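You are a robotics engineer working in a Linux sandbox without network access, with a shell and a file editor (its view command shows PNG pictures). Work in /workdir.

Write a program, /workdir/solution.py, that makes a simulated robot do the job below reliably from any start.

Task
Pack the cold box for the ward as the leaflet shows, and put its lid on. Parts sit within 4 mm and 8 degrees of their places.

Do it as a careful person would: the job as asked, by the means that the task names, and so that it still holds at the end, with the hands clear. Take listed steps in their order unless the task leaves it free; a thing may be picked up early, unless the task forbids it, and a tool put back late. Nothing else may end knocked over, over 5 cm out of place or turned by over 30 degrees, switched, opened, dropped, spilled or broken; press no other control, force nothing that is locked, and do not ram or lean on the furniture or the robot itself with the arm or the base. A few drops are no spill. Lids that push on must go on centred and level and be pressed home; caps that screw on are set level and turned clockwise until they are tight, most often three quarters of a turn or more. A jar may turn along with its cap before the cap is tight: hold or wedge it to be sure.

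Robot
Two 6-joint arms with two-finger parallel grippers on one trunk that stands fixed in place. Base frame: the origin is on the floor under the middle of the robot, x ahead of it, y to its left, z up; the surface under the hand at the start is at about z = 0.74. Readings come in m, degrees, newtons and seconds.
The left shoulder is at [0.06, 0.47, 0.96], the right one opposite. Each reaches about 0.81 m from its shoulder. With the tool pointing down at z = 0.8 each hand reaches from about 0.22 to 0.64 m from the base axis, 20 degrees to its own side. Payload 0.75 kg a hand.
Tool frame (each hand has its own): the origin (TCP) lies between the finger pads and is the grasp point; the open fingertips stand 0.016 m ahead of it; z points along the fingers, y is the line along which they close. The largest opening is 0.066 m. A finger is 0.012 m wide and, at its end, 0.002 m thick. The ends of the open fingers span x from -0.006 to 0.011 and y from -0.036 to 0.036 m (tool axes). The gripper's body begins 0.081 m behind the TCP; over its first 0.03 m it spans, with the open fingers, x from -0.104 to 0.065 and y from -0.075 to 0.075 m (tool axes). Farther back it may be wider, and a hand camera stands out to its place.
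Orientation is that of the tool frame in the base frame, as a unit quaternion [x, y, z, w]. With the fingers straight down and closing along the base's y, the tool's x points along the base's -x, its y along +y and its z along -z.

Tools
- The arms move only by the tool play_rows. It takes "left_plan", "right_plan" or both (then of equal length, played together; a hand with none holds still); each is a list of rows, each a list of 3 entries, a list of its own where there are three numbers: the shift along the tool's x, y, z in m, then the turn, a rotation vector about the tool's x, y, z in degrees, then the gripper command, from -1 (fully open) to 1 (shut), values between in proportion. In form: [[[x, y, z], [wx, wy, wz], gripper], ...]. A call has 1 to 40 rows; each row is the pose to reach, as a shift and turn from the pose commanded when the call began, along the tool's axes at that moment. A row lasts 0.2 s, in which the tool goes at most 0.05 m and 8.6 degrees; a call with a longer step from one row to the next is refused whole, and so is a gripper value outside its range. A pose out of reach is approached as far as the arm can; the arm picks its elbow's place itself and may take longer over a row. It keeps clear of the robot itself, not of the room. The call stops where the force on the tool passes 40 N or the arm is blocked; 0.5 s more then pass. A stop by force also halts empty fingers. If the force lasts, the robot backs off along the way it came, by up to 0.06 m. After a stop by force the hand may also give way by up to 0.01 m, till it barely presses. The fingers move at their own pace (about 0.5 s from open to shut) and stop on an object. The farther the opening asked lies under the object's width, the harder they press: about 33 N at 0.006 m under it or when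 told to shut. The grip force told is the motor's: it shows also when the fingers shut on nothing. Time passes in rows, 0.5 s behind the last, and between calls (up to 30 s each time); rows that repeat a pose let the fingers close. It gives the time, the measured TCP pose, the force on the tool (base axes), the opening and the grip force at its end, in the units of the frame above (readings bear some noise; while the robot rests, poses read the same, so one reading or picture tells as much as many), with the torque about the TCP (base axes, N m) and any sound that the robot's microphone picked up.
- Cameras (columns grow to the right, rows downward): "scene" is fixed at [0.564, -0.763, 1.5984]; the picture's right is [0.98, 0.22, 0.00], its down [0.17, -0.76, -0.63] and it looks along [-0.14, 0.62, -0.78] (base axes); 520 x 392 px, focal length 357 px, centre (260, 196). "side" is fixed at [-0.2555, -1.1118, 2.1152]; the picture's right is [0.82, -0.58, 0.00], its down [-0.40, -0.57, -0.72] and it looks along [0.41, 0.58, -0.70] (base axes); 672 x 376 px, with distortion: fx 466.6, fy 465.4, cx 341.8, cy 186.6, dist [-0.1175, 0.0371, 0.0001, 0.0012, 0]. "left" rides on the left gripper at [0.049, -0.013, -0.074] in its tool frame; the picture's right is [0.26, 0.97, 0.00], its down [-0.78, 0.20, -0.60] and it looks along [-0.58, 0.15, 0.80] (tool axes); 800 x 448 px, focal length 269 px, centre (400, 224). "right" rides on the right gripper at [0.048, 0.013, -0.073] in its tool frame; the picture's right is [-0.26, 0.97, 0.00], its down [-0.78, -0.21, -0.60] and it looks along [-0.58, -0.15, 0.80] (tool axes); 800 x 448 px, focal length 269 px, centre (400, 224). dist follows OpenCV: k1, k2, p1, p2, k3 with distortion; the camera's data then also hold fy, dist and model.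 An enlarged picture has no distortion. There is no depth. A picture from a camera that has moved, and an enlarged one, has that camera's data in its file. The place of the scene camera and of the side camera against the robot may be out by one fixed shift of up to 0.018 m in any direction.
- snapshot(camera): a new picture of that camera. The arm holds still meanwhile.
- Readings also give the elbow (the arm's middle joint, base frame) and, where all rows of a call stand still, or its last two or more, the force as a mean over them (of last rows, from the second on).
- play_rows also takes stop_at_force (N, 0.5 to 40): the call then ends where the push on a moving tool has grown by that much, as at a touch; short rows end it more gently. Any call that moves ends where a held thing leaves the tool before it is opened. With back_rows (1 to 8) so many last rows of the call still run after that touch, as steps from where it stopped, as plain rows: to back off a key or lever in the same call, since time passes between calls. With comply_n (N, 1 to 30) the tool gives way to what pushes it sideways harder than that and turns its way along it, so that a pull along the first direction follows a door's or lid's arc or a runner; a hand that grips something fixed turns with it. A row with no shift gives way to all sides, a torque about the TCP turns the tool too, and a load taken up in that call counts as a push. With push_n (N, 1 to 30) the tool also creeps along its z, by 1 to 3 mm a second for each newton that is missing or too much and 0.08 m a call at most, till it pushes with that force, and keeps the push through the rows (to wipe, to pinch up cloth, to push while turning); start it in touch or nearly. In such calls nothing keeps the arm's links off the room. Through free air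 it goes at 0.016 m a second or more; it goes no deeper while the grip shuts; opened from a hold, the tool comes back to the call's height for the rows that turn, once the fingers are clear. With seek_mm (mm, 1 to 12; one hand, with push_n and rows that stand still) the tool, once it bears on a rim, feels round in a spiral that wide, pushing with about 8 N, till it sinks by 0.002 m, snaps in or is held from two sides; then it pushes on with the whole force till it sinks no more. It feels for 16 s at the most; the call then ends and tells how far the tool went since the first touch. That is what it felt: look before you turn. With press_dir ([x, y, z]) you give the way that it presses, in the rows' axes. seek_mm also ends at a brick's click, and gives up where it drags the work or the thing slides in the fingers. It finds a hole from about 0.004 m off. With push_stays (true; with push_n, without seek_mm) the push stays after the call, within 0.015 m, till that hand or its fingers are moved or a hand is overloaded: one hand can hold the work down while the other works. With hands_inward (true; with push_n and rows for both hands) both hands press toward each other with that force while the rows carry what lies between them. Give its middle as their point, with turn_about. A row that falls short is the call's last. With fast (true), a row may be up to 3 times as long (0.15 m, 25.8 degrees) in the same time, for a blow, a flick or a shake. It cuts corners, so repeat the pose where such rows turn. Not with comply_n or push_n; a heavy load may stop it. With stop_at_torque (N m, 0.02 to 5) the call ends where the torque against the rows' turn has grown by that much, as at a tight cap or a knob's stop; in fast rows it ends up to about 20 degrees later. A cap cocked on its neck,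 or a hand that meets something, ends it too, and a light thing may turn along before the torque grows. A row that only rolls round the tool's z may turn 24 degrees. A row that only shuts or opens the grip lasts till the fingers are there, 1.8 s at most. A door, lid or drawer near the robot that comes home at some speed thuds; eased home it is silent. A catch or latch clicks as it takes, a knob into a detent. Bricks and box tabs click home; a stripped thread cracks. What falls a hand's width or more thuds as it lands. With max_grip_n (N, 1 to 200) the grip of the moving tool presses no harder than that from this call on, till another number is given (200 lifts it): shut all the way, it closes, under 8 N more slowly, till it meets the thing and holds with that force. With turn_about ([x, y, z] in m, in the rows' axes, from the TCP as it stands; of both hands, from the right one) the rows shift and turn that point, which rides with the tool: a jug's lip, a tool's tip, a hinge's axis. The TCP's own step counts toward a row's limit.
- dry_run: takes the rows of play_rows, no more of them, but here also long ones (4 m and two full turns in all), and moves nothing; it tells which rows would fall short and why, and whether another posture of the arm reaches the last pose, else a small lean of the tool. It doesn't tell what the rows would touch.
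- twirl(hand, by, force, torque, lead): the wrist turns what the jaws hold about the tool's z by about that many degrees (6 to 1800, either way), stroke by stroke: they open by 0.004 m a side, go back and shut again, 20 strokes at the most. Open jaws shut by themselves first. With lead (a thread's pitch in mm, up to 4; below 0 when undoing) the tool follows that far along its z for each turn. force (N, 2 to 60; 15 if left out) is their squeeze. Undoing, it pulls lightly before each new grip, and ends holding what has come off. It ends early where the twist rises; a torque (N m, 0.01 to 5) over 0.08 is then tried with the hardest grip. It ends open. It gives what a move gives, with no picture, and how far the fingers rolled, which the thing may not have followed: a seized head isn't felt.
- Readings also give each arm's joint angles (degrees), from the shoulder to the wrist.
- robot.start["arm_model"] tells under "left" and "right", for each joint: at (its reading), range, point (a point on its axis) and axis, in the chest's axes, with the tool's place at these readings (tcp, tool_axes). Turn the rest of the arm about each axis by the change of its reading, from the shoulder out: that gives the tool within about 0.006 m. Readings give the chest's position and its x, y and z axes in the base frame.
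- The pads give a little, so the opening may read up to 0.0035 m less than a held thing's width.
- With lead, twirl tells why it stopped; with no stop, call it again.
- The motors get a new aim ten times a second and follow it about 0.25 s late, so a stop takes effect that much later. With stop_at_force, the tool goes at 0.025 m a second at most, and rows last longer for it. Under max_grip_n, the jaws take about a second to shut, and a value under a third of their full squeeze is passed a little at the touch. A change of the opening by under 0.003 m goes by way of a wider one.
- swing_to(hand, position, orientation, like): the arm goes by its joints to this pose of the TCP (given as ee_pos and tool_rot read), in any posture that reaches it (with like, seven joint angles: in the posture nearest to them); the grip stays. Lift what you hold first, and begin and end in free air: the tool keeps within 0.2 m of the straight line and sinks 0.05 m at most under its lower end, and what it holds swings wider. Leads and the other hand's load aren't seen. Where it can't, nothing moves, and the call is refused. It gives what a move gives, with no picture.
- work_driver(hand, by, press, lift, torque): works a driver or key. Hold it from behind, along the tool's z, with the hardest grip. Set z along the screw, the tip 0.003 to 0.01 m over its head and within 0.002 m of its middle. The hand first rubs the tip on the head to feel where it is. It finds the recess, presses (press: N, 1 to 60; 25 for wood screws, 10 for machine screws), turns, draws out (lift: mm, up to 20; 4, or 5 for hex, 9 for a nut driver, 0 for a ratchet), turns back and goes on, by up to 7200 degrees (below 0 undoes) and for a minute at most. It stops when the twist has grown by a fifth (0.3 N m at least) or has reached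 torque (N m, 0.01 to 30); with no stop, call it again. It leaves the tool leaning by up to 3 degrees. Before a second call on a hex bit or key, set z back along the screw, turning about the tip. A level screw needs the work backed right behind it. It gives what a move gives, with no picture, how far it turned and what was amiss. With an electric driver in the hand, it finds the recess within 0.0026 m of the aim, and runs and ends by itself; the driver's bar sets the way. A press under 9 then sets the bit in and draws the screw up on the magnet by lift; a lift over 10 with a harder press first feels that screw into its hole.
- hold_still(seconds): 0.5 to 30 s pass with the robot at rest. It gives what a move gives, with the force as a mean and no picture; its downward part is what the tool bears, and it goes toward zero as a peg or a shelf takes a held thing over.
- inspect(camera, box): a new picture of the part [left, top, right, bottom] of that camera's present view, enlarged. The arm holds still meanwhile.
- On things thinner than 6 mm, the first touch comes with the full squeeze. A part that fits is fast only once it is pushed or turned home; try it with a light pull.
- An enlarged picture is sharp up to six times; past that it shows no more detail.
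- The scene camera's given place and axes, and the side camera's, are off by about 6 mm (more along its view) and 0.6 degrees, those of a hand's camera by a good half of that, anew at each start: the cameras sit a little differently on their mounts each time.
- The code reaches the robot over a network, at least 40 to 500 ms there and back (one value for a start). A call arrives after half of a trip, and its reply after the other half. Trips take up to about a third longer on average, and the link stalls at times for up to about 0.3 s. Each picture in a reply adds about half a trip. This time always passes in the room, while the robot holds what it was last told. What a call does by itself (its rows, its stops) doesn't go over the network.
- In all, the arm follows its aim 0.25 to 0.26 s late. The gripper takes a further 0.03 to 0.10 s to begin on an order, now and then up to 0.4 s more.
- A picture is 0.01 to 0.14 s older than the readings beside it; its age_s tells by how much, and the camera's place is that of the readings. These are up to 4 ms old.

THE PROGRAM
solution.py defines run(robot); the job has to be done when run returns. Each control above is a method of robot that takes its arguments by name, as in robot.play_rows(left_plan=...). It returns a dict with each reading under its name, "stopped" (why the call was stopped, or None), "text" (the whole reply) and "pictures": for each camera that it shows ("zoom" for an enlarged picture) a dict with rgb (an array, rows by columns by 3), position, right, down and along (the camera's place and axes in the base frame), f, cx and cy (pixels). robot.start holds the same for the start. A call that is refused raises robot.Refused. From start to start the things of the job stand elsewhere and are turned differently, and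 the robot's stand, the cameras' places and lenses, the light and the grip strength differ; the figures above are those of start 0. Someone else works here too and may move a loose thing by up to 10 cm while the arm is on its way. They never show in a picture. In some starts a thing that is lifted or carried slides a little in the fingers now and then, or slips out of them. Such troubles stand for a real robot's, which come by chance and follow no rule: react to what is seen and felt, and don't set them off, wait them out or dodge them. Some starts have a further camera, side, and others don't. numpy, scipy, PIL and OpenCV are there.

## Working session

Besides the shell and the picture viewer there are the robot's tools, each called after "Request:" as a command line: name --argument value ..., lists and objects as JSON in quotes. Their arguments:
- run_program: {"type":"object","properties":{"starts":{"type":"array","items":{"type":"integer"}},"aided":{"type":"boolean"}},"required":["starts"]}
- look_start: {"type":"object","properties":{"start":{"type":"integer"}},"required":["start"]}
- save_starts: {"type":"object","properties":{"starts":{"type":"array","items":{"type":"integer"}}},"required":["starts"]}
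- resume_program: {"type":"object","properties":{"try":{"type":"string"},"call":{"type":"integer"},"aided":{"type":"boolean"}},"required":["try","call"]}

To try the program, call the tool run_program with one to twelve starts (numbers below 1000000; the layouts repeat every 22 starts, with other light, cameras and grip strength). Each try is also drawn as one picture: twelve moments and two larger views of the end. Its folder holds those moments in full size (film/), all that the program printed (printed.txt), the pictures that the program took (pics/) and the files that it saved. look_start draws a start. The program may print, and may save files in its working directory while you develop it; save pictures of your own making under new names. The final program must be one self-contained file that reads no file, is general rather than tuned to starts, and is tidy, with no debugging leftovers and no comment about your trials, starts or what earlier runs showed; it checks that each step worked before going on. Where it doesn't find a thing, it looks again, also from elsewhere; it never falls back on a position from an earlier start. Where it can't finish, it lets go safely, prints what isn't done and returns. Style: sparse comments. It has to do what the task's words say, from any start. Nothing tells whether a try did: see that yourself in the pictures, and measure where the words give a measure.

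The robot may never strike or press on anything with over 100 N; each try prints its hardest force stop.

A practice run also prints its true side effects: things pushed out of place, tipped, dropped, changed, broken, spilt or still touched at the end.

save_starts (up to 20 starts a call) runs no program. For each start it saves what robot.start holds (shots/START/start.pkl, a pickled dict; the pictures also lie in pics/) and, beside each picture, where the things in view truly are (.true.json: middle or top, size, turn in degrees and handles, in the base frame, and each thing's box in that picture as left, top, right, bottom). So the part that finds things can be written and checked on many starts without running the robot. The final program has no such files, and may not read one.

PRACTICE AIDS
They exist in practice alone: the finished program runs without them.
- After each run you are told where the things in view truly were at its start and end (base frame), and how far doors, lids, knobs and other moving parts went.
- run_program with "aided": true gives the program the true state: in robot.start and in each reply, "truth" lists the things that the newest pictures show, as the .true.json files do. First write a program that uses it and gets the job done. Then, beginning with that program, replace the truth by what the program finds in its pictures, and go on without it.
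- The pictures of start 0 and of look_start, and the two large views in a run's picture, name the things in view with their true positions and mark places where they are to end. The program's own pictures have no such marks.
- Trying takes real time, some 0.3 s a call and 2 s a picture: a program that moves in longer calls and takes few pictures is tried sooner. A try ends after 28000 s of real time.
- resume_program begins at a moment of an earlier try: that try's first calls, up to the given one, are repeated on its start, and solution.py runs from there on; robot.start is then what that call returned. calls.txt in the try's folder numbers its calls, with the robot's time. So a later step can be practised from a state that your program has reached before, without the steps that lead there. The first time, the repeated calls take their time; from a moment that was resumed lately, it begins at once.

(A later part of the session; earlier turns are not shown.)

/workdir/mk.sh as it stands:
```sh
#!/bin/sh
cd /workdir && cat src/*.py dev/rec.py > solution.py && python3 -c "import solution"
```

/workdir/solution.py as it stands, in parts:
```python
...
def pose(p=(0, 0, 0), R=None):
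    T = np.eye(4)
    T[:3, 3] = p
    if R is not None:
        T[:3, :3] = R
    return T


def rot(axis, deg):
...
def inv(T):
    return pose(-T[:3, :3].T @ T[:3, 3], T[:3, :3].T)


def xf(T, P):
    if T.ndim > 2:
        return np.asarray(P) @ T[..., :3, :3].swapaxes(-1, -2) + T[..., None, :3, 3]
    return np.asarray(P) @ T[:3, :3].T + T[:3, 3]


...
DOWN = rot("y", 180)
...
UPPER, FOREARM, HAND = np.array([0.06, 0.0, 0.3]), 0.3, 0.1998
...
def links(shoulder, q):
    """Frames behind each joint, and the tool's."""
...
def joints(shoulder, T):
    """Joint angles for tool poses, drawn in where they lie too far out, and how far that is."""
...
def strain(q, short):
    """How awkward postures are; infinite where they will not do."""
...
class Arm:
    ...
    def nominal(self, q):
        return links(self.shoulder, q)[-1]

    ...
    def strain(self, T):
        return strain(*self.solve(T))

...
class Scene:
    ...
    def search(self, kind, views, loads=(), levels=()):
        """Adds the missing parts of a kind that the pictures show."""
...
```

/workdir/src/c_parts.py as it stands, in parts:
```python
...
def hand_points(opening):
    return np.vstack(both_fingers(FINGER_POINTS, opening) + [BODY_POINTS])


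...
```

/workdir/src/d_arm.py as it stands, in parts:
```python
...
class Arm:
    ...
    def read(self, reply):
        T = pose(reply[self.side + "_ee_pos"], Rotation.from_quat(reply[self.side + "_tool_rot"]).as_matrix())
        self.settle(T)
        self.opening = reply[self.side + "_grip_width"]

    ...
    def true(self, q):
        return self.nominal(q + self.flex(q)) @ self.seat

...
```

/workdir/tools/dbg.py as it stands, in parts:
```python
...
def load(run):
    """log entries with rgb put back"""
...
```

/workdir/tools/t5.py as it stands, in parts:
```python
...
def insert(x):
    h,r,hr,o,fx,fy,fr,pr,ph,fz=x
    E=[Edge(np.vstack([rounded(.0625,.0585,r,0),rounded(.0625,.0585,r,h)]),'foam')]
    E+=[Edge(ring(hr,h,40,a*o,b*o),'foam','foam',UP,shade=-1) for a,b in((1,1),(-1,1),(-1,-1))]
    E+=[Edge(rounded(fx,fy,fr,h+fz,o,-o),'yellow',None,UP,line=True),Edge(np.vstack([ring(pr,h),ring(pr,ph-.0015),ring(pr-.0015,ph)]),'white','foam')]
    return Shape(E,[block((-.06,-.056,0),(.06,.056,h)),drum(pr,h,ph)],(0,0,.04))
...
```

```bash
cd /workdir && cat src/*.py > solution.py && cat >> solution.py <<'E'

DEBUG=None
def run(robot):
    import pickle,re
    out=[]
    arm=Arm(robot,'right')
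    T0=arm.nominal(arm.q)
    rng=np.random.default_rng(0)
    for i in range(260):
        y=rng.uniform(-0.35,0.1); z=rng.uniform(0.84,1.15); pitch=rng.uniform(-60,60); yaw=rng.uniform(-60,180); spin=rng.uniform(-100,100)
        R=rot('z',yaw)@DOWN@rot('y',-pitch)@rot('z',spin)
        xs=np.linspace(0.33,0.0,34)
        poses=np.array([pose((x,y,z))@R@pose((0,0,HAND)) for x in xs])
        q,short=joints(arm.shoulder,poses)
        if not np.isfinite(strain(q,short)[[0,15,22]]).all() or poses[0][2,3]<0.745: continue
        D=inv(T0)@poses
        turns=Rotation.from_matrix(D[:,:3,:3]).as_rotvec(degrees=True)
        rows=[[d[:3,3].tolist(),w.tolist(),-1] for d,w in zip(D,turns)]
        try: r=robot.dry_run(right_plan=rows)
        except robot.Refused as e:
            print('refused',e); continue
        out.append((poses,q,r['text']))
        if len(out)<4: print(r['text'][:700])
    pickle.dump(out,open('dry.pkl','wb'))
E
```

```text
(no output)
```

Request:
run_program --starts '[0]'

```text
start 0: the program ran to its end; ended at 33 s after 128 calls; force stops 0; side effects: none; picture: runs/014_start0/film.png
truly, at the start (base frame, m): cold box middle [0.468, -0.058, 0.79], turned -177.0 degrees; vial insert middle [0.568, 0.215, 0.782], turned -90.0 degrees; insulin vial middle [0.43, 0.161, 0.775], turned 93.0 degrees; insulin vial middle [0.555, 0.117, 0.775], turned 173.0 degrees; insulin vial middle [0.624, 0.361, 0.769], turned -68.0 degrees; temperature logger middle [0.545, 0.071, 0.77], turned 64.0 degrees; cool pack middle [0.505, -0.375, 0.783], turned -90.0 degrees; cool pack middle [0.505, -0.532, 0.777], turned 80.0 degrees; cold box lid middle [0.53, -0.269, 0.769], turned 0.0 degrees; cold dose board middle [0.525,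 0.185, 0.749], turned -90.0 degrees; cool pack board middle [0.525, -0.325, 0.743], turned -90.0 degrees
truly, at the end (base frame, m): cold box middle [0.468, -0.058, 0.79], turned -177.0 degrees; vial insert middle [0.568, 0.215, 0.782], turned -90.0 degrees; insulin vial middle [0.43, 0.161, 0.775], turned 93.0 degrees; insulin vial middle [0.555, 0.117, 0.775], turned 173.0 degrees; insulin vial middle [0.624, 0.361, 0.769], turned -68.0 degrees; temperature logger middle [0.545, 0.071, 0.77], turned 64.0 degrees; cool pack middle [0.505, -0.375, 0.783], turned -90.0 degrees; cool pack middle [0.505, -0.532, 0.777], turned 80.0 degrees; cold box lid middle [0.53, -0.269, 0.769], turned 0.0 degrees; cold dose board middle [0.525, 0.185, 0.749], turned -90.0 degrees; cool pack board middle [0.525, -0.325, 0.743], turned -90.0 degrees
right hand would fall short: row 5, 6, 7, 8, 9, 10, 11, 12, 13, 14, 15, 16, 17, 18, 19, 20, 21, 22, 23, 24, 25, 26, 27, 28, 29, 30, 31, 32, 33, 34 (row 5: the arm would meet the robot's body; short by 0.007 m and 0.0 degrees; no clear posture reaches the last pose from here)
right hand would fall short: row 1, 2, 3, 4, 5, 6, 7, 8, 9, 10, 11, 12, 13, 14, 19, 20, 21, 22, 23, 24, 25, 26, 27, 28, 29, 30, 31, 32, 33, 34 (row 1: the arm would meet the other arm; short by 0.06 m and 6.0 degrees; no clear posture reaches the last pose from here)
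every row is in reach
```

```bash
cd /workdir && ./mk.sh && cat > tools/t30.py <<'E'
import sys; sys.path.insert(0,'/workdir')
from solution import *
import pickle,re
np.set_printoptions(precision=3,suppress=True,linewidth=170)
out=pickle.load(open('runs/014_start0/dry.pkl','rb'))
sh=np.array([0.06,-0.47,0.96])
for poses,q,t in out:
    m=re.search(r"row (\d+): the arm would meet the robot's body",t)
    if 'other arm' in t: continue
    k=int(m.group(1))-1 if m else (33 if 'every' in t else -1)
    if k<0: print(t[:160]); continue
    fr=links(sh,q[k])
    print('hit' if m else 'FREE',k,'elbow',fr[2][:3,3],'wrist',fr[4][:3,3],'tcp',fr[6][:3,3],'x',fr[6][:3,0].round(1),q[k].round(0))
E
python3 tools/t30.py | sort -k1,1 | head -70
```

```text
FREE 33 elbow [ 0.032 -0.221  1.136] wrist [0.    0.054 1.021] tcp [ 0.058 -0.1    0.907] x [-0.  -0.6  0.8] [ 97.  44.  69. -14. 121.  -2.]
FREE 33 elbow [ 0.032 -0.236  1.155] wrist [0.    0.036 1.032] tcp [ 0.031 -0.079  0.872] x [-0.6 -0.7  0.4] [ 97.  39.  75.  -5. 102.  44.]
FREE 33 elbow [ 0.032 -0.25   1.171] wrist [0.    0.008 1.022] tcp [-0.107  0.098  0.879] x [-0.8 -0.1  0.6] [97. 35. 85. 52. 37. 65.]
FREE 33 elbow [ 0.033 -0.254  1.175] wrist [0.    0.016 1.047] tcp [-0.156  0.066  0.932] x [ 0.1 -0.8 -0.5] [ 97.  34.  81.  63.  56. -49.]
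FREE 33 elbow [ 0.033 -0.267  1.187] wrist [ 0.    -0.023  1.014] tcp [ 0.123 -0.12   0.89 ] x [ 0.6 -0.1  0.8] [ 98.  31.  94. -33.  96. -52.]
FREE 33 elbow [ 0.034 -0.254  1.175] wrist [0.    0.027 1.075] tcp [-0.073  0.055  0.891] x [ 0.  -1.  -0.2] [97. 34. 76. 23. 61. -7.]
FREE 33 elbow [ 0.035 -0.289  1.205] wrist [ 0.    -0.029  1.06 ] tcp [-0.059  0.017  0.874] x [ 0.5 -0.8 -0.4] [ 98.  25.  94.  21.  47. -41.]
FREE 33 elbow [ 0.035 -0.298  1.212] wrist [ 0.    -0.051  1.045] tcp [-0.027 -0.201  0.916] x [-0.8 -0.3  0.5] [ 98.  23. 100.  14. 104.  63.]
FREE 33 elbow [ 0.036 -0.281  1.199] wrist [ 0.    -0.002  1.094] tcp [-0.041 -0.01   0.899] x [-0.6 -0.8  0.2] [97. 27. 83. 13. 71. 38.]
FREE 33 elbow [ 0.036 -0.32   1.226] wrist [ 0.    -0.101  1.024] tcp [ 0.121 -0.158  0.875] x [-0.8  0.  -0.6] [ 99.  18. 114. -34.  77. 122.]
FREE 33 elbow [ 0.037 -0.294  1.209] wrist [ 0.    -0.015  1.104] tcp [ 0.045 -0.145  0.959] x [-0.7 -0.6  0.3] [ 97.  24.  86.  -8. 112.  53.]
FREE 33 elbow [ 0.037 -0.304  1.216] wrist [ 0.    -0.03   1.102] tcp [0.064 0.005 0.915] x [-0.9 -0.2 -0.4] [ 98.  22.  91. -23.  62.  94.]
FREE 33 elbow [ 0.037 -0.306  1.218] wrist [ 0.    -0.044  1.078] tcp [-0.127  0.044  0.951] x [0.4 0.9 0.3] [ 98.  21.  96.  61.  41. 163.]
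FREE 33 elbow [ 0.038 -0.319  1.225] wrist [ 0.    -0.057  1.083] tcp [-0.058  0.004  0.902] x [-1.  -0.1  0.3] [98. 19. 99. 21. 43. 79.]
FREE 33 elbow [ 0.038 -0.34   1.236] wrist [ 0.    -0.109  1.048] tcp [ 0.086 -0.166  0.877] x [-0.4  0.8 -0.5] [ 99.  14. 114. -23.  75. 169.]
FREE 33 elbow [ 0.039 -0.331  1.232] wrist [ 0.    -0.064  1.101] tcp [-0.036 -0.142  0.92 ] x [-1.   0.3  0.1] [ 98.  16. 100.  14.  86. 111.]
FREE 33 elbow [ 0.039 -0.336  1.234] wrist [ 0.    -0.079  1.085] tcp [-0.117 -0.112  0.926] x [-0.6 -0.6  0.6] [ 99.  15. 105.  40.  71.  41.]
FREE 33 elbow [ 0.04  -0.365  1.247] wrist [ 0.    -0.159  1.032] tcp [-0.168 -0.122  0.93 ] x [ 0.5  0.  -0.9] [ 101.    9.  126.   82.   53. -134.]
FREE 33 elbow [ 0.041 -0.34   1.236] wrist [ 0.    -0.067  1.117] tcp [-0.116 -0.015  0.964] x [-0.6 -0.8  0.2] [98. 14. 99. 43. 52. 24.]
FREE 33 elbow [ 0.041 -0.343  1.238] wrist [ 0.    -0.067  1.127] tcp [ 0.025 -0.072  0.929] x [ 1.  -0.2  0.1] [ 98.  14.  98.  -7.  71. -68.]
FREE 33 elbow [ 0.041 -0.358  1.244] wrist [ 0.    -0.116  1.07 ] tcp [-0.092 -0.103  0.894] x [-0.2  1.   0.2] [100.  11. 115.  35.  51. 156.]
FREE 33 elbow [ 0.042 -0.394  1.256] wrist [ 0.    -0.217  1.018] tcp [-0.074 -0.103  0.871] x [-0.6  0.5  0.7] [103.   3. 139. 105.  14.  47.]
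FREE 33 elbow [ 0.043 -0.368  1.248] wrist [ 0.    -0.104  1.112] tcp [ 0.005 -0.04   0.923] x [ 1. -0.  0.] [ 99.   8. 109.  -6.  45. -76.]
FREE 33 elbow [ 0.045 -0.389  1.255] wrist [ 0.    -0.146  1.085] tcp [-0.141 -0.085  0.958] x [-0.1 -0.9 -0.4] [100.   4. 120.  66.  44. -41.]
FREE 33 elbow [ 0.046 -0.401  1.258] wrist [ 0.   -0.18  1.06] tcp [-0.096 -0.134  0.891] x [-0.2  0.9  0.3] [102.   2. 129.  45.  37. 143.]
FREE 33 elbow [ 0.047 -0.408  1.259] wrist [ 0.    -0.194  1.054] tcp [-0.054 -0.033  0.95 ] x [-0.9 -0.4 -0.1] [102.   1. 133. 155.  13. -78.]
FREE 33 elbow [ 0.049 -0.415  1.261] wrist [ 0.    -0.16   1.112] tcp [ 0.052 -0.303  0.982] x [-0.7 -0.6  0.4] [101.  -1. 121.  -7. 109.  49.]
FREE 33 elbow [ 0.05  -0.426  1.263] wrist [ 0.    -0.209  1.062] tcp [ 0.138 -0.153  0.928] x [-0.1 -0.9 -0.5] [103.  -3. 135. -60.  58.  68.]
FREE 33 elbow [ 0.051 -0.423  1.262] wrist [ 0.    -0.165  1.117] tcp [ 0.051 -0.038  0.971] x [ 0.1 -0.8 -0.6] [101.  -2. 121. -46.  31.  42.]
FREE 33 elbow [ 0.051 -0.426  1.263] wrist [ 0.    -0.172  1.111] tcp [ 0.011 -0.176  0.911] x [ 0.3 -1.   0. ] [101.  -3. 123.  -3.  61.  -3.]
FREE 33 elbow [ 0.051 -0.436  1.264] wrist [ 0.    -0.257  1.029] tcp [-0.142 -0.164  0.924] x [-0.7 -0.7  0.3] [106.  -5. 146. 107.  36. -24.]
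FREE 33 elbow [ 0.052 -0.438  1.264] wrist [ 0.    -0.225  1.059] tcp [ 0.013 -0.212  0.86 ] x [-1.  -0.2 -0.1] [104.  -5. 138.  -7.  44.  94.]
FREE 33 elbow [ 0.053 -0.432  1.263] wrist [ 0.    -0.161  1.146] tcp [-0.034 -0.151  0.949] x [-0.3  1.   0.1] [101.  -4. 117.  10.  63. 169.]
FREE 33 elbow [ 0.055 -0.444  1.265] wrist [ 0.    -0.181  1.132] tcp [-0.044 -0.223  0.941] x [-0.1 -1.   0.2] [102.  -6. 123.  16.  74.  12.]
FREE 33 elbow [ 0.056 -0.448  1.265] wrist [ 0.    -0.177  1.149] tcp [-0.042 -0.014  1.042] x [-0.4 -0.6 -0.7] [102.  -7. 120.  15.  10.  14.]
FREE 33 elbow [ 0.058 -0.462  1.266] wrist [ 0.    -0.205  1.123] tcp [-0.132 -0.21   0.973] x [-0.7  0.5  0.6] [103. -10. 128.  47.  63. 106.]
FREE 33 elbow [ 0.061 -0.475  1.266] wrist [ 0.    -0.241  1.089] tcp [ 0.11  -0.17   0.938] x [-0.8  0.6 -0.3] [105. -12. 138. -52.  52. 167.]
FREE 33 elbow [ 0.062 -0.478  1.266] wrist [ 0.    -0.231  1.107] tcp [ 0.019 -0.321  0.93 ] x [-0.1 -0.9  0.4] [104. -13. 135.   1.  86.  16.]
FREE 33 elbow [ 0.063 -0.479  1.266] wrist [ 0.    -0.276  1.054] tcp [ 0.056 -0.297  0.863] x [ 0.3 -0.9  0.2] [107. -13. 148. -16.  57.   8.]
FREE 33 elbow [ 0.063 -0.482  1.266] wrist [ 0.    -0.223  1.127] tcp [-0.029 -0.242  0.93 ] x [-1.  -0.2  0.2] [104. -14. 131.  10.  66.  89.]
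FREE 33 elbow [ 0.064 -0.485  1.266] wrist [ 0.    -0.239  1.106] tcp [-0.071 -0.342  0.951] x [ 0.7 -0.7  0.2] [105. -14. 136.  28.  86. -34.]
FREE 33 elbow [ 0.064 -0.487  1.265] wrist [ 0.    -0.227  1.131] tcp [-0.161 -0.182  1.022] x [-0.5 -0.7  0.5] [104. -15. 131.  68.  52.  28.]
FREE 33 elbow [ 0.066 -0.493  1.265] wrist [ 0.    -0.241  1.115] tcp [-0.094 -0.187  0.947] x [-0.9 -0.3  0.4] [105. -16. 136.  36.  41.  69.]
FREE 33 elbow [ 0.074 -0.517  1.262] wrist [ 0.    -0.271  1.107] tcp [ 0.017 -0.267  0.908] x [-0.9 -0.5 -0.1] [107. -21. 142.  -6.  60.  82.]
FREE 33 elbow [ 0.074 -0.519  1.262] wrist [ 0.    -0.259  1.131] tcp [-0.078 -0.131  0.999] x [-0.8  0.2  0.6] [106. -21. 137.  35.  20. 100.]
FREE 33 elbow [ 0.074 -0.519  1.262] wrist [ 0.    -0.26   1.128] tcp [-0.031 -0.374  0.966] x [-0.5 -0.6  0.6] [106. -21. 137.  18.  95.  47.]
FREE 33 elbow [ 0.078 -0.531  1.259] wrist [ 0.    -0.268  1.138] tcp [ 0.067 -0.171  0.977] x [-0.9  0.2 -0.3] [106. -23. 137. -38.  48. 135.]
FREE 33 elbow [ 0.095 -0.562  1.25 ] wrist [ 0.    -0.313  1.111] tcp [ 0.159 -0.305  0.991] x [ 0.1 -1.   0.1] [111. -30. 148. -50.  87.  25.]
hit 0 elbow [ 0.201 -0.199  0.97 ] wrist [0.33  0.05  0.863] tcp [0.162 0.02  0.76 ] x [-0.4 -0.4  0.8] [ 63.  77.  34.  45. 108.  31.]
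hit 0 elbow [ 0.217 -0.274  1.135] wrist [ 0.33  -0.133  0.897] tcp [ 0.178 -0.063  0.787] x [-0.4 -0.9  0. ] [ 51.  44.  99.  59.  72. -50.]
hit 0 elbow [ 0.23  -0.304  1.153] wrist [ 0.33  -0.205  0.888] tcp [ 0.169 -0.148  0.785] x [ 0.6  0.5 -0.6] [ 44.  40. 112.  53.  74. 164.]
hit 1 elbow [ 0.21 -0.32  1.18] wrist [ 0.32  -0.211  0.924] tcp [ 0.199 -0.145  0.779] x [ 0.6 -0.4 -0.7] [  45.   33.  116.   51.   59. -142.]
hit 10 elbow [ 0.14  -0.371  1.238] wrist [ 0.23  -0.26   0.974] tcp [ 0.235 -0.261  0.774] x [-0.4  0.9 -0. ] [ 51.  13. 138.  -3.  28. 123.]
hit 10 elbow [ 0.141 -0.257  1.164] wrist [ 0.23  -0.02   1.003] tcp [ 0.215 -0.019  0.804] x [-0.5  0.8  0. ] [ 69.  37.  86.   5.  59. 125.]
hit 10 elbow [ 0.143 -0.226  1.124] wrist [0.23  0.029 0.991] tcp [0.22  0.028 0.791] x [-0.3 -0.9  0. ] [71. 46. 70.  3. 65. -1.]
hit 10 elbow [ 0.143 -0.328  1.218] wrist [ 0.23  -0.179  0.973] tcp [ 0.235 -0.179  0.773] x [ 0.5 -0.9  0. ] [ 60.  21. 124.  -2.  35. -58.]
hit 10 elbow [ 0.149 -0.256  1.16 ] wrist [ 0.23  -0.061  0.947] tcp [ 0.244 -0.081  0.749] x [-0.4  0.9 -0.1] [ 67.  38.  97.  -8.  49. 140.]
hit 11 elbow [ 0.135 -0.239  1.146] wrist [0.22  0.02  1.021] tcp [0.21  0.02  0.822] x [-0.1 -1.   0. ] [ 72.  41.  73.   3.  66. -16.]
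hit 11 elbow [ 0.137 -0.248  1.156] wrist [ 0.22  -0.009  0.994] tcp [0.212 0.001 0.795] x [ 0.8 -0.6 -0.1] [ 71.  39.  84.   4.  56. -77.]
hit 11 elbow [ 0.141 -0.222  1.12 ] wrist [0.22  0.02  0.961] tcp [0.23  0.011 0.762] x [ 0.2 -1.   0.1] [ 72.  47.  75.  -4.  60. -28.]
hit 11 elbow [ 0.145 -0.202  1.081] wrist [0.22  0.037 0.917] tcp [ 0.246 -0.097  0.771] x [-0.6 -0.7  0.5] [ 72.  55.  68. -19.  96.  19.]
hit 12 elbow [ 0.122 -0.342  1.231] wrist [ 0.21  -0.162  1.008] tcp [ 0.095 -0.251  0.87 ] x [ 0.7 -0.7 -0.1] [ 64.  16. 122.  19.  86. -83.]
hit 12 elbow [ 0.129 -0.276  1.187] wrist [ 0.21  -0.046  1.013] tcp [ 0.21  -0.093  0.819] x [-0.3 -0.9  0.2] [71. 31. 95. -5. 67.  1.]
hit 12 elbow [ 0.134 -0.281  1.189] wrist [ 0.21  -0.088  0.971] tcp [ 0.235 -0.028  0.783] x [-0.1 -0.9 -0.3] [ 69.  30. 106.  -1.  25. -15.]
hit 12 elbow [ 0.14  -0.217  1.113] wrist [0.21  0.006 0.925] tcp [ 0.248 -0.145  0.8  ] x [-0.8 -0.5  0.4] [ 72.  49.  80. -24.  97.  36.]
hit 13 elbow [ 0.128 -0.248  1.159] wrist [ 0.2   -0.013  0.986] tcp [ 0.232 -0.077  0.799] x [-0.7 -0.7  0.1] [ 73.  38.  87. -15.  71.  33.]
hit 13 elbow [ 0.129 -0.261  1.173] wrist [ 0.2   -0.049  0.973] tcp [ 0.222 -0.185  0.828] x [-0.7 -0.6  0.4] [ 72.  35.  97. -19.  88.  30.]
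hit 13 elbow [ 0.131 -0.305  1.208] wrist [ 0.2   -0.146  0.962] tcp [ 0.253 -0.239  0.793] x [-0.  -0.9  0.5] [ 67.  25. 120. -30.  59.  -4.]
hit 13 elbow [ 0.134 -0.273  1.182] wrist [ 0.2   -0.095  0.95 ] tcp [ 0.198 -0.113  0.751] x [ 1. -0. -0.] [  70.   32.  108.   -2.   44. -107.]
hit 14 elbow [ 0.112 -0.316  1.219] wrist [ 0.19  -0.084  1.045] tcp [ 0.174 -0.074  0.846] x [-1.  -0.1  0.1] [ 71.  21. 105.   7.  53.  60.]
```

```bash
cd /workdir && cat > tools/t31.py <<'E'
import sys; sys.path.insert(0,'/workdir')
from solution import *
import pickle,re
from scipy.optimize import differential_evolution
np.set_printoptions(precision=3,suppress=True,linewidth=170)
out=pickle.load(open('runs/014_start0/dry.pkl','rb'))
sh=np.array([0.06,-0.47,0.96])
hit,free=[],[]
for poses,q,t in out:
    m=re.search(r"row (\d+): the arm would meet the robot's body",t)
    if 'other arm' in t: continue
    k=int(m.group(1))-1 if m else (34 if 'every' in t else -1)
    if k<0: continue
    if m: hit.append(q[k])
    free+=list(q[max(k-1,0):k]) if m else list(q[::6])
live=np.array([[76.5,48.3,70.4,-40,108.9,-39.6],[75.5,55.5,56.5,-22,98.8,-31.1],[76.6,57.5,55,-22.6,101.4,149.2],[74,49.8,72.1,-19.4,84.7,149.6]])
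hit,free=np.array(hit),np.array(free)
print(len(hit),len(free))
H,Fr,Lv=[links(sh,x)[-1] for x in (hit,free,live)]
def dist(T,p):
    x0,z0,r1,z1,r2,z2,r3=p
    P=xf(T,np.array([(0,0,z1),(0,0,z2),(0,0,(z1+z2)/2),(0,0.05,-0.09),(0,-0.05,-0.09),(0.04,0,-0.09),(-0.07,0,-0.11)]))
    d=np.hypot(np.maximum(P[...,0]-x0,0),np.maximum(P[...,2]-z0,0))
    return (d-np.array([r1,r2,(r1+r2)/2,r3,r3,r3,r3])).min(1)
def loss(p): return np.minimum(np.maximum(dist(H,p),0),0.02).sum()+np.minimum(np.maximum(-dist(Fr,p),0),0.02).sum()
r=differential_evolution(loss,[(0.1,0.22),(0.72,0.82),(0,0.12),(-0.06,0.02),(0,0.12),(-0.2,-0.06),(0,0.1)],seed=0,maxiter=150,tol=1e-4)
print(r.x,r.fun)
print(np.sort(dist(H,r.x))); print(np.sort(dist(Fr,r.x))[:30]); print('live',dist(Lv,r.x))
for q,d,T in zip(hit,dist(H,r.x),H):
    if d>0.008: print(d.round(3),q.round(0),T[:3,3])
for q in live: fr=links(sh,q); print(fr[2][:3,3],fr[4][:3,3],fr[6][:3,3],fr[6][:3,0],fr[6][:3,1])
E
python3 tools/t31.py
```

```text
61 346
[ 0.138  0.809  0.097 -0.053  0.076 -0.178  0.063] 0.3030617569108403
[-0.041 -0.036 -0.029 -0.027 -0.025 -0.024 -0.024 -0.023 -0.022 -0.021 -0.019 -0.018 -0.017 -0.016 -0.015 -0.015 -0.014 -0.012 -0.01  -0.01  -0.01  -0.008 -0.007 -0.007
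 -0.007 -0.006 -0.005 -0.005 -0.005 -0.004 -0.004 -0.004 -0.004 -0.004 -0.003 -0.003 -0.003 -0.003 -0.003 -0.002 -0.001 -0.001 -0.    -0.     0.     0.     0.     0.
  0.     0.001  0.001  0.002  0.002  0.002  0.004  0.006  0.011  0.014  0.015  0.07   0.085]
[-0.031 -0.026 -0.024 -0.021 -0.018 -0.017 -0.015 -0.014 -0.011 -0.009 -0.009 -0.008 -0.006 -0.005 -0.004 -0.003 -0.003 -0.     0.     0.     0.     0.001  0.002  0.002
  0.002  0.003  0.003  0.003  0.004  0.004]
live [ 0.026  0.009 -0.002 -0.001]
0.014 [  49.   32.  112.   80.   59. -141.] [ 0.206 -0.042  0.839]
0.07 [ 63. -12. 142.  16.  97.  -4.] [ 0.047 -0.372  0.942]
0.015 [ 49.  25. 113.  13.  75. -39.] [ 0.209 -0.229  0.821]
0.011 [ 75.  36.  99. -67.  62. -48.] [ 0.331 -0.072  0.839]
0.085 [103. -42. 150. -13.  89.  56.] [ 0.088 -0.389  0.943]
[ 0.122 -0.213  1.115] [0.183 0.042 0.971] [ 0.272 -0.109  0.875] [ 0.237 -0.418  0.877] [-0.864 -0.503 -0.006]
[ 0.13  -0.198  1.08 ] [0.2   0.072 0.968] [ 0.247 -0.041  0.81 ] [ 0.249 -0.753  0.609] [-0.939 -0.342 -0.038]
[ 0.126 -0.193  1.071] [0.19  0.077 0.956] [ 0.239 -0.043  0.804] [-0.247  0.72  -0.649] [0.938 0.346 0.027]
[ 0.134 -0.213  1.108] [0.204 0.032 0.949] [ 0.245 -0.066  0.78 ] [-0.297  0.793 -0.533] [0.933 0.359 0.014]
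```

```bash
cd /workdir && cat >> tools/t31.py <<'E'
HP=hand_points(0.066)
def dist(T,p):
    x0,z0,r,k=p
    P=xf(T,HP)
    d=np.hypot(np.maximum(P[...,0]-x0,0),np.maximum(P[...,2]-z0,0))
    return (d-r-k*(HP[:,2]<-0.066)).min(1)
ok=hit[:,2]<140; H=H[ok]
r=differential_evolution(loss,[(0.1,0.22),(0.72,0.82),(0,0.1),(-0.03,0.03)],seed=0,maxiter=100,tol=1e-4)
print(r.x,r.fun)
print(np.sort(dist(H,r.x))); print(np.sort(dist(Fr,r.x))[:30]); print('live',dist(Lv,r.x))
for q,d,T in zip(hit[ok],dist(H,r.x),H):
    if d>0.008: print(d.round(3),q.round(0),T[:3,3])
E
python3 tools/t31.py | tail -14
```

```text
0.011 [ 75.  36.  99. -67.  62. -48.] [ 0.331 -0.072  0.839]
0.085 [103. -42. 150. -13.  89.  56.] [ 0.088 -0.389  0.943]
[ 0.122 -0.213  1.115] [0.183 0.042 0.971] [ 0.272 -0.109  0.875] [ 0.237 -0.418  0.877] [-0.864 -0.503 -0.006]
[ 0.13  -0.198  1.08 ] [0.2   0.072 0.968] [ 0.247 -0.041  0.81 ] [ 0.249 -0.753  0.609] [-0.939 -0.342 -0.038]
[ 0.126 -0.193  1.071] [0.19  0.077 0.956] [ 0.239 -0.043  0.804] [-0.247  0.72  -0.649] [0.938 0.346 0.027]
[ 0.134 -0.213  1.108] [0.204 0.032 0.949] [ 0.245 -0.066  0.78 ] [-0.297  0.793 -0.533] [0.933 0.359 0.014]
[ 0.157  0.82   0.015 -0.01 ] 0.05671569014889436
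[-0.015 -0.015 -0.015 -0.015 -0.015 -0.012 -0.011 -0.011 -0.01  -0.01  -0.01  -0.009 -0.009 -0.007 -0.007 -0.006 -0.006 -0.006 -0.006 -0.006 -0.005 -0.005 -0.005 -0.005
 -0.005 -0.005 -0.005 -0.005 -0.004 -0.004 -0.004 -0.004 -0.004 -0.003 -0.003 -0.003 -0.003 -0.003 -0.003 -0.002 -0.002 -0.002 -0.002 -0.002 -0.001 -0.001 -0.001 -0.001
 -0.     0.     0.     0.     0.001  0.001  0.001  0.002  0.002  0.003  0.008]
[-0.014 -0.011 -0.005 -0.005 -0.004 -0.001 -0.    -0.    -0.    -0.     0.     0.     0.     0.001  0.001  0.001  0.002  0.002  0.002  0.002  0.003  0.003  0.003  0.003
  0.003  0.003  0.004  0.004  0.004  0.004]
live [ 0.02   0.004 -0.009 -0.003]
0.008 [ 75.  36.  99. -67.  62. -48.] [ 0.331 -0.072  0.839]
```

```bash
cd /workdir && python3 - <<'E'
import pickle,numpy as np,time
for s in (0,17,5,1):
    L=pickle.load(open('runs/013_start%d/log.pkl'%s,'rb'))
    w=np.array([e['wall'] for e in L]); d=np.diff(w); c=np.array([e['call'] for e in L[1:]])
    print(s,time.strftime('%H:%M:%S',time.gmtime(w[0])),'total %.0f'%(w[-1]-w[0]),{k:(int((c==k).sum()),round(d[c==k].sum())) for k in set(c)},open('runs/013_start%d/printed.txt'%s).read().split('\n')[-2])
print(L[0]['reply'].keys()); print(L[30]['reply'].keys(), L[30]['reply']['pictures'].keys())
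E
nproc; free -m; cat tools/ov.py tools/sim.py; df -h /workdir | tail -1
```

```text
0 08:04:33 total 694 {np.str_('snapshot'): (90, 120), np.str_('play_rows'): (155, 574)} calls 245 t 480 cpu 88
17 08:04:32 total 1026 {np.str_('snapshot'): (102, 108), np.str_('play_rows'): (279, 918)} calls 381 t 784 cpu 98
5 08:04:31 total 1115 {np.str_('snapshot'): (123, 136), np.str_('play_rows'): (258, 979)} calls 381 t 815 cpu 59
1 08:04:33 total 1022 {np.str_('snapshot'): (157, 197), np.str_('play_rows'): (224, 824)} calls 381 t 753 cpu 125
dict_keys(['stopped', 'text', 't', 'left_ee_pos', 'left_tool_rot', 'left_contact_force', 'left_wrist_torque', 'left_grip_width', 'left_finger_force', 'left_joint angles', 'left_elbow', 'right_ee_pos', 'right_tool_rot', 'right_contact_force', 'right_wrist_torque', 'right_grip_width', 'right_finger_force', 'right_joint angles', 'right_elbow', 'chest position', 'chest axes', 'truth', 'arm_model', 'pictures'])
dict_keys(['stopped', 'text', 't', 'left_ee_pos', 'left_tool_rot', 'left_contact_force', 'left_wrist_torque', 'left_grip_width', 'left_finger_force', 'left_joint angles', 'left_elbow', 'right_ee_pos', 'right_tool_rot', 'right_contact_force', 'right_wrist_torque', 'right_grip_width', 'right_finger_force', 'right_joint angles', 'right_elbow', "right joints allow a turn about the tool's z of", 'chest position', 'chest axes', 'truth', 'pictures']) dict_keys([])
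2
               total        used        free      shared  buff/cache   available
Mem:            3984         317        3635          13         250        3667
Swap:              0           0           0
exec(open('/workdir/tools/dbg.py').read())
def notes(run):
    d=glob.glob(f'/workdir/runs/{run}')[0]; L=load(run); N=pickle.load(open(d+'/notes.pkl','rb'))
    return {e['n']:e for e in L},N
KN={k.name:k for k in KINDS}
def nview(L,nt):
    c,p=next(iter(L[nt['n']]['reply']['pictures'].items()))
    return View(withrgb(p),nt['cam'],blockers=moved(nt['tool'],finger_solids(nt['opening']),0.002))
if __name__=='__main__':
    run=sys.argv[1]; ns=[int(x) for x in sys.argv[2].split(',')]; kinds=sys.argv[3].split(',') if len(sys.argv)>3 else None
    L,N=notes(run); ims=[]
    for n in ns:
        some={}
        for nt in N:
            if nt['n']==n and (kinds is None or nt['kind'] in kinds): some[(nt['kind'],nt['what'] if nt['what']!='part' else id(nt))]=nt
        if not some:
            p=next(iter(L[n]['reply']['pictures'].values())); im=cv2.imread(p['file'])
        else:
            v=nview(L,next(iter(some.values()))); im=draw(v,[(KN[nt['kind']],nt['T']) for nt in some.values()])
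        cv2.putText(im,str(n),(5,20),0,.7,(0,255,255),2); ims.append(im)
    tile(ims,2 if len(ims)>1 else 1)
"""planner only, on true layouts"""
import time
exec(open('/workdir/tools/dbg.py').read())
def layout(s):
    seen={}
    for f in glob.glob(f'shots/{s}/pics/*.true.json')+glob.glob(f'shots/{s+22}/pics/*.true.json'):
        d=json.load(open(f)); d=d if isinstance(d,list) else d.get('things',d)
        for t in d:
            if not any(u['name']==t['name'] and norm(np.subtract(u['centre'],t['centre']))<.02 for u in seen.values()): seen[len(seen)]=t
    class R: start=pickle.load(open(f'shots/{s}/start.pkl','rb'))
    arms=[Arm(R,h) for h in('left','right')]; S=Scene(arms); S.bare[:]=1; S.bare[CELLS[...,0]<.19]=-1
    for t in seen.values():
        k=NAMES.get(t['name'])
        if k:
            if t['tilt']>45: T=at(*t['centre'][:2],t['foot_top_z'][0] if k is not VIAL else TABLE,t['yaw']+(90 if k is VIAL and s!=16 else -90 if k is VIAL else 0))@k.rests[1]
            else: T=at(*t['centre'],t['yaw'])@pose((0,0,-k.height/2))
            S.parts.append(Part(k,T))
        elif 'board' in t['name']:
            Q=xf(inv(at(*t['centre'],t['yaw'])),CELLS); S.bare[(abs(Q[...,0])<t['size'][0]/2)&(abs(Q[...,1])<t['size'][1]/2)]=-1
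    S.box=S.of(BOX)[0]
    for a in arms: a.q=a.home
    return S
def say(m): 
    k=m.part.kind; G=m.part.T@k.grasps[m.index]
    return '%s%s p%d c%.1f%s'%(k.name.split()[-1],m.arm.side[0].upper(),k.pitches[m.index[1]],m.cost,'' if m.target is None else '>(%.2f,%.2f%s)'%(*m.target[:2,3],' lying' if tilt_of(m.target)>45 else ''))
if __name__=='__main__':
  for s in map(int,sys.argv[1:]):
    S=layout(s); t=time.time(); P=Planner(S); out=[]
    if s==int(sys.argv[1]): print([(x.kind.name,int(np.isfinite(x.ease).sum()),round(x.ease.min(),2)) for x in P.seats],time.time()-t)
    plan=P.box_plan()
    if plan:
        m,way=plan; P.box_goal=m.target; P.reserved=[Part(BOX,T) for T in drag_path(S.box.T,m.target)]
        for p in way:
            a=P.aside(p)
            if a is None: out.append('CANNOT '+p.kind.name); continue
            out.append('aside '+say(a)); p.T=a.target
        out.append(say(m)+' yaw %.0f>%.0f'%(yaw_of(S.box.T),yaw_of(m.target))); S.box.T=m.target; P.reserved=[]; P.box_goal=None
    for k in(PACK,INSERT,VIAL,LOGGER,LID):
        for n in range(k.count+3):
            if not P.free(k) or not [p for p in S.of(k) if p.seat is None]: break
            m=P.choose(k); out.append(say(m))
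            if not np.isfinite(m.cost): out.append('FAIL'); break
            if m.target is not None: m.part.T=m.target
            else:
                seat=min(P.free(k),key=lambda x:x.costs(m.arm,S.box.T)[m.index]); seat.part=m.part; m.part.seat=seat; m.part.in_box=seat.T; m.part.T=S.box.T@seat.T
    print(s,'n=%d %.0fs'%(len(S.parts),time.time()-t),' | '.join(out),flush=True)
/dev/vda        252G  1.8G   80G   3% /
```

```bash
cd /workdir && cat > tools/t32.py <<'E'
import json,glob,cv2,numpy as np
ims=[]
for s in list(range(0,40)):
    for f in glob.glob(f'shots/{s}/pics/*.true.json'):
        d=json.load(open(f)); d=d if isinstance(d,list) else d.get('things',d)
        for t in d:
            if t['name']=='temperature logger':
                b=[v for k,v in t.items() if 'box' in k][0]
                l,tp,r,bt=b
                if max(r-l,bt-tp)>38:
                    im=cv2.imread(f.replace('.true.json','.png')); c=(int((l+r)/2),int((tp+bt)/2))
                    crop=cv2.getRectSubPix(im,(70,70),c); crop=cv2.resize(crop,None,fx=2.5,fy=2.5,interpolation=cv2.INTER_CUBIC)
                    cv2.putText(crop,'%d y%d t%d'%(s,t['yaw'],t['tilt']),(2,14),0,.5,(0,0,255),1); ims.append(crop)
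print(len(ims))
ims=ims[:28]
while len(ims)%7: ims.append(0*ims[0])
cv2.imwrite('view/a.png',np.vstack([np.hstack(ims[i:i+7]) for i in range(0,len(ims),7)]))
E
python3 tools/t32.py; cat tools/dbg.py | head -60
```

```text
import sys,glob,pickle,json,os
sys.path.insert(0,'/workdir/tools')
exec(''.join(open(f).read() for f in sorted(glob.glob('/workdir/src/*.py'))))
np.set_printoptions(precision=4,suppress=True,linewidth=170)
def draw(view,items,scale=1,others=(),crop=None):
    im=cv2.resize(view.rgb[...,::-1].astype('u1'),None,fx=scale,fy=scale,interpolation=cv2.INTER_CUBIC)
    for shape,T in items:
        P,t,n,w=measure(view,shape,T,3,others); uv=view.project(xf(T,P)); r=np.abs((n*(t-uv)).sum(1))
        for q,ww,rr in zip((uv+.5)*scale-.5,w,r):
            cv2.circle(im,(int(q[0]*16),int(q[1]*16)),14,(0,255,0) if ww>0 and rr<1.3 else (0,0,255),-1,cv2.LINE_AA,4)
    if crop: im=im[crop[1]*scale:crop[3]*scale,crop[0]*scale:crop[2]*scale]
    return im
def tile(ims,cols,out='/workdir/view/a.png',scale=1):
    ims=[cv2.resize(i,None,fx=scale,fy=scale,interpolation=cv2.INTER_AREA) if scale!=1 else i for i in ims]
    h=max(i.shape[0] for i in ims);w=max(i.shape[1] for i in ims); S=np.zeros(((len(ims)+cols-1)//cols*h,cols*w,3),np.uint8)
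    for k,i in enumerate(ims): S[k//cols*h:k//cols*h+i.shape[0],k%cols*w:k%cols*w+i.shape[1]]=i
    cv2.imwrite(out,S)
def logpics(run): return [e for e in pickle.load(open(glob.glob(f'/workdir/runs/{run}*/log.pkl')[0],'rb')) if e['kind']=='pic']
def vrect(view,T,ra,rb,res,grid=.005,ax=(0,1)):
    from rect import rect
    p={'rgb':view.rgb.astype('u1'),'f':view.f,'cx':view.c[0]+.5,'cy':view.c[1]+.5,'position':view.eye,'right':view.T[:3,0],'down':view.T[:3,1],'along':view.T[:3,2]}
    return rect(p,T[:3,3],T[:3,ax[0]],T[:3,ax[1]],ra,rb,res,grid)
def tcp(s,h): return pose(s[h+'_ee_pos'],Rotation.from_quat(s[h+'_tool_rot']).as_matrix())
def shapefit(make,x0,data,sig,rounds=(5,3,3,3),info=None):
    """alternate pose fits and shape updates; data: list of [view,T]"""
    x=np.array(x0,float); info=spread(.02,.02,5,5) if info is None else info
    for reach in rounds:
        sh=make(x); Js=[];rs=[]
        for i,(v,T) in enumerate(data):
            F=fit([v],sh,T,info,reaches=(reach,)); T=F.T; data[i][1]=T
            solids=moved(T,sh.solids,-.0006); rows=[]
            pert=[make(x+1e-5*np.eye(len(x))[k]) for k in range(len(x))]
            for ie,e in enumerate(sh.edges):
                P,uv,n=e.samples(v,T,3); ok=v.sees(xf(T,P),solids)
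                if not ok.any(): continue
                P,uv,n=P[ok],uv[ok],n[ok]; r,sc=find_steps(v,e,uv,n,reach)
                W=xf(T,P); G=np.hstack([n*v.f,-(n*(uv-v.c)).sum(1,keepdims=True)])@v.T[:3,:3].T/v.depth(W)[:,None]
                J=np.hstack([G,np.cross(W-xf(T,sh.centre),G)])
                if e.normal is None: order=cv2.convexHull(v.project(xf(T,e.points)).astype('f4'),returnPoints=False).ravel()
                else: order=np.arange(len(e.points))
                A=e.points[order];Bb=e.points[np.roll(order,-1)];d=Bb-A
                t=np.clip(((P[:,None]-A)*d).sum(2)/np.maximum((d*d).sum(1),1e-14),0,1); k=norm(A+t[...,None]*d-P[:,None],axis=2).argmin(1); t=t[np.arange(len(P)),k][:,None]
                S=[]
                for p in pert:
                    dp=(p.edges[ie].points-e.points)/1e-5; dP=dp[order[k]]*(1-t)+dp[np.roll(order,-1)[k]]*t
                    S.append((G*(dP@T[:3,:3].T)).sum(1))
                w=(sc>.2)/(1+(r/(.3*reach))**2)
                rows.append(np.hstack([J,np.array(S).T,r[:,None]])*w[:,None])
            M=np.vstack(rows); Jp=M[:,:6]; M=M[:,6:]
            M=M-Jp@np.linalg.solve(Jp.T@Jp+info,Jp.T@M); Js.append(M)
        M=np.vstack(Js); H=M[:,:-1].T@M[:,:-1]+np.diag(1/np.array(sig)**2)
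        x=x+np.linalg.solve(H,M[:,:-1].T@M[:,-1]+(np.array(x0)-x)/np.array(sig)**2)
        print(np.round(x*1e3,2),'rms %.2f'%np.sqrt((M[:,-1]**2).mean()))
    print('sd',np.round(np.sqrt(np.diag(np.linalg.inv(H)))*1e3,2))
    return x
DEBUG=False
NAMES={'cold box':BOX,'cool pack':PACK,'insulin vial':VIAL,'temperature logger':LOGGER,'vial insert':INSERT,'cold box lid':LID}
def load(run):
    """log entries with rgb put back"""
    d=glob.glob(f'/workdir/runs/{run}')[0]; L=pickle.load(open(d+'/log.pkl','rb'))Traceback (most recent call last):
  File "/workdir/tools/t32.py", line 8, in <module>
    b=[v for k,v in t.items() if 'box' in k][0]
      ~~~~~~~~~~~~~~~~~~~~~~~~~~~~~~~~~~~~~~^^^
IndexError: list index out of range
```

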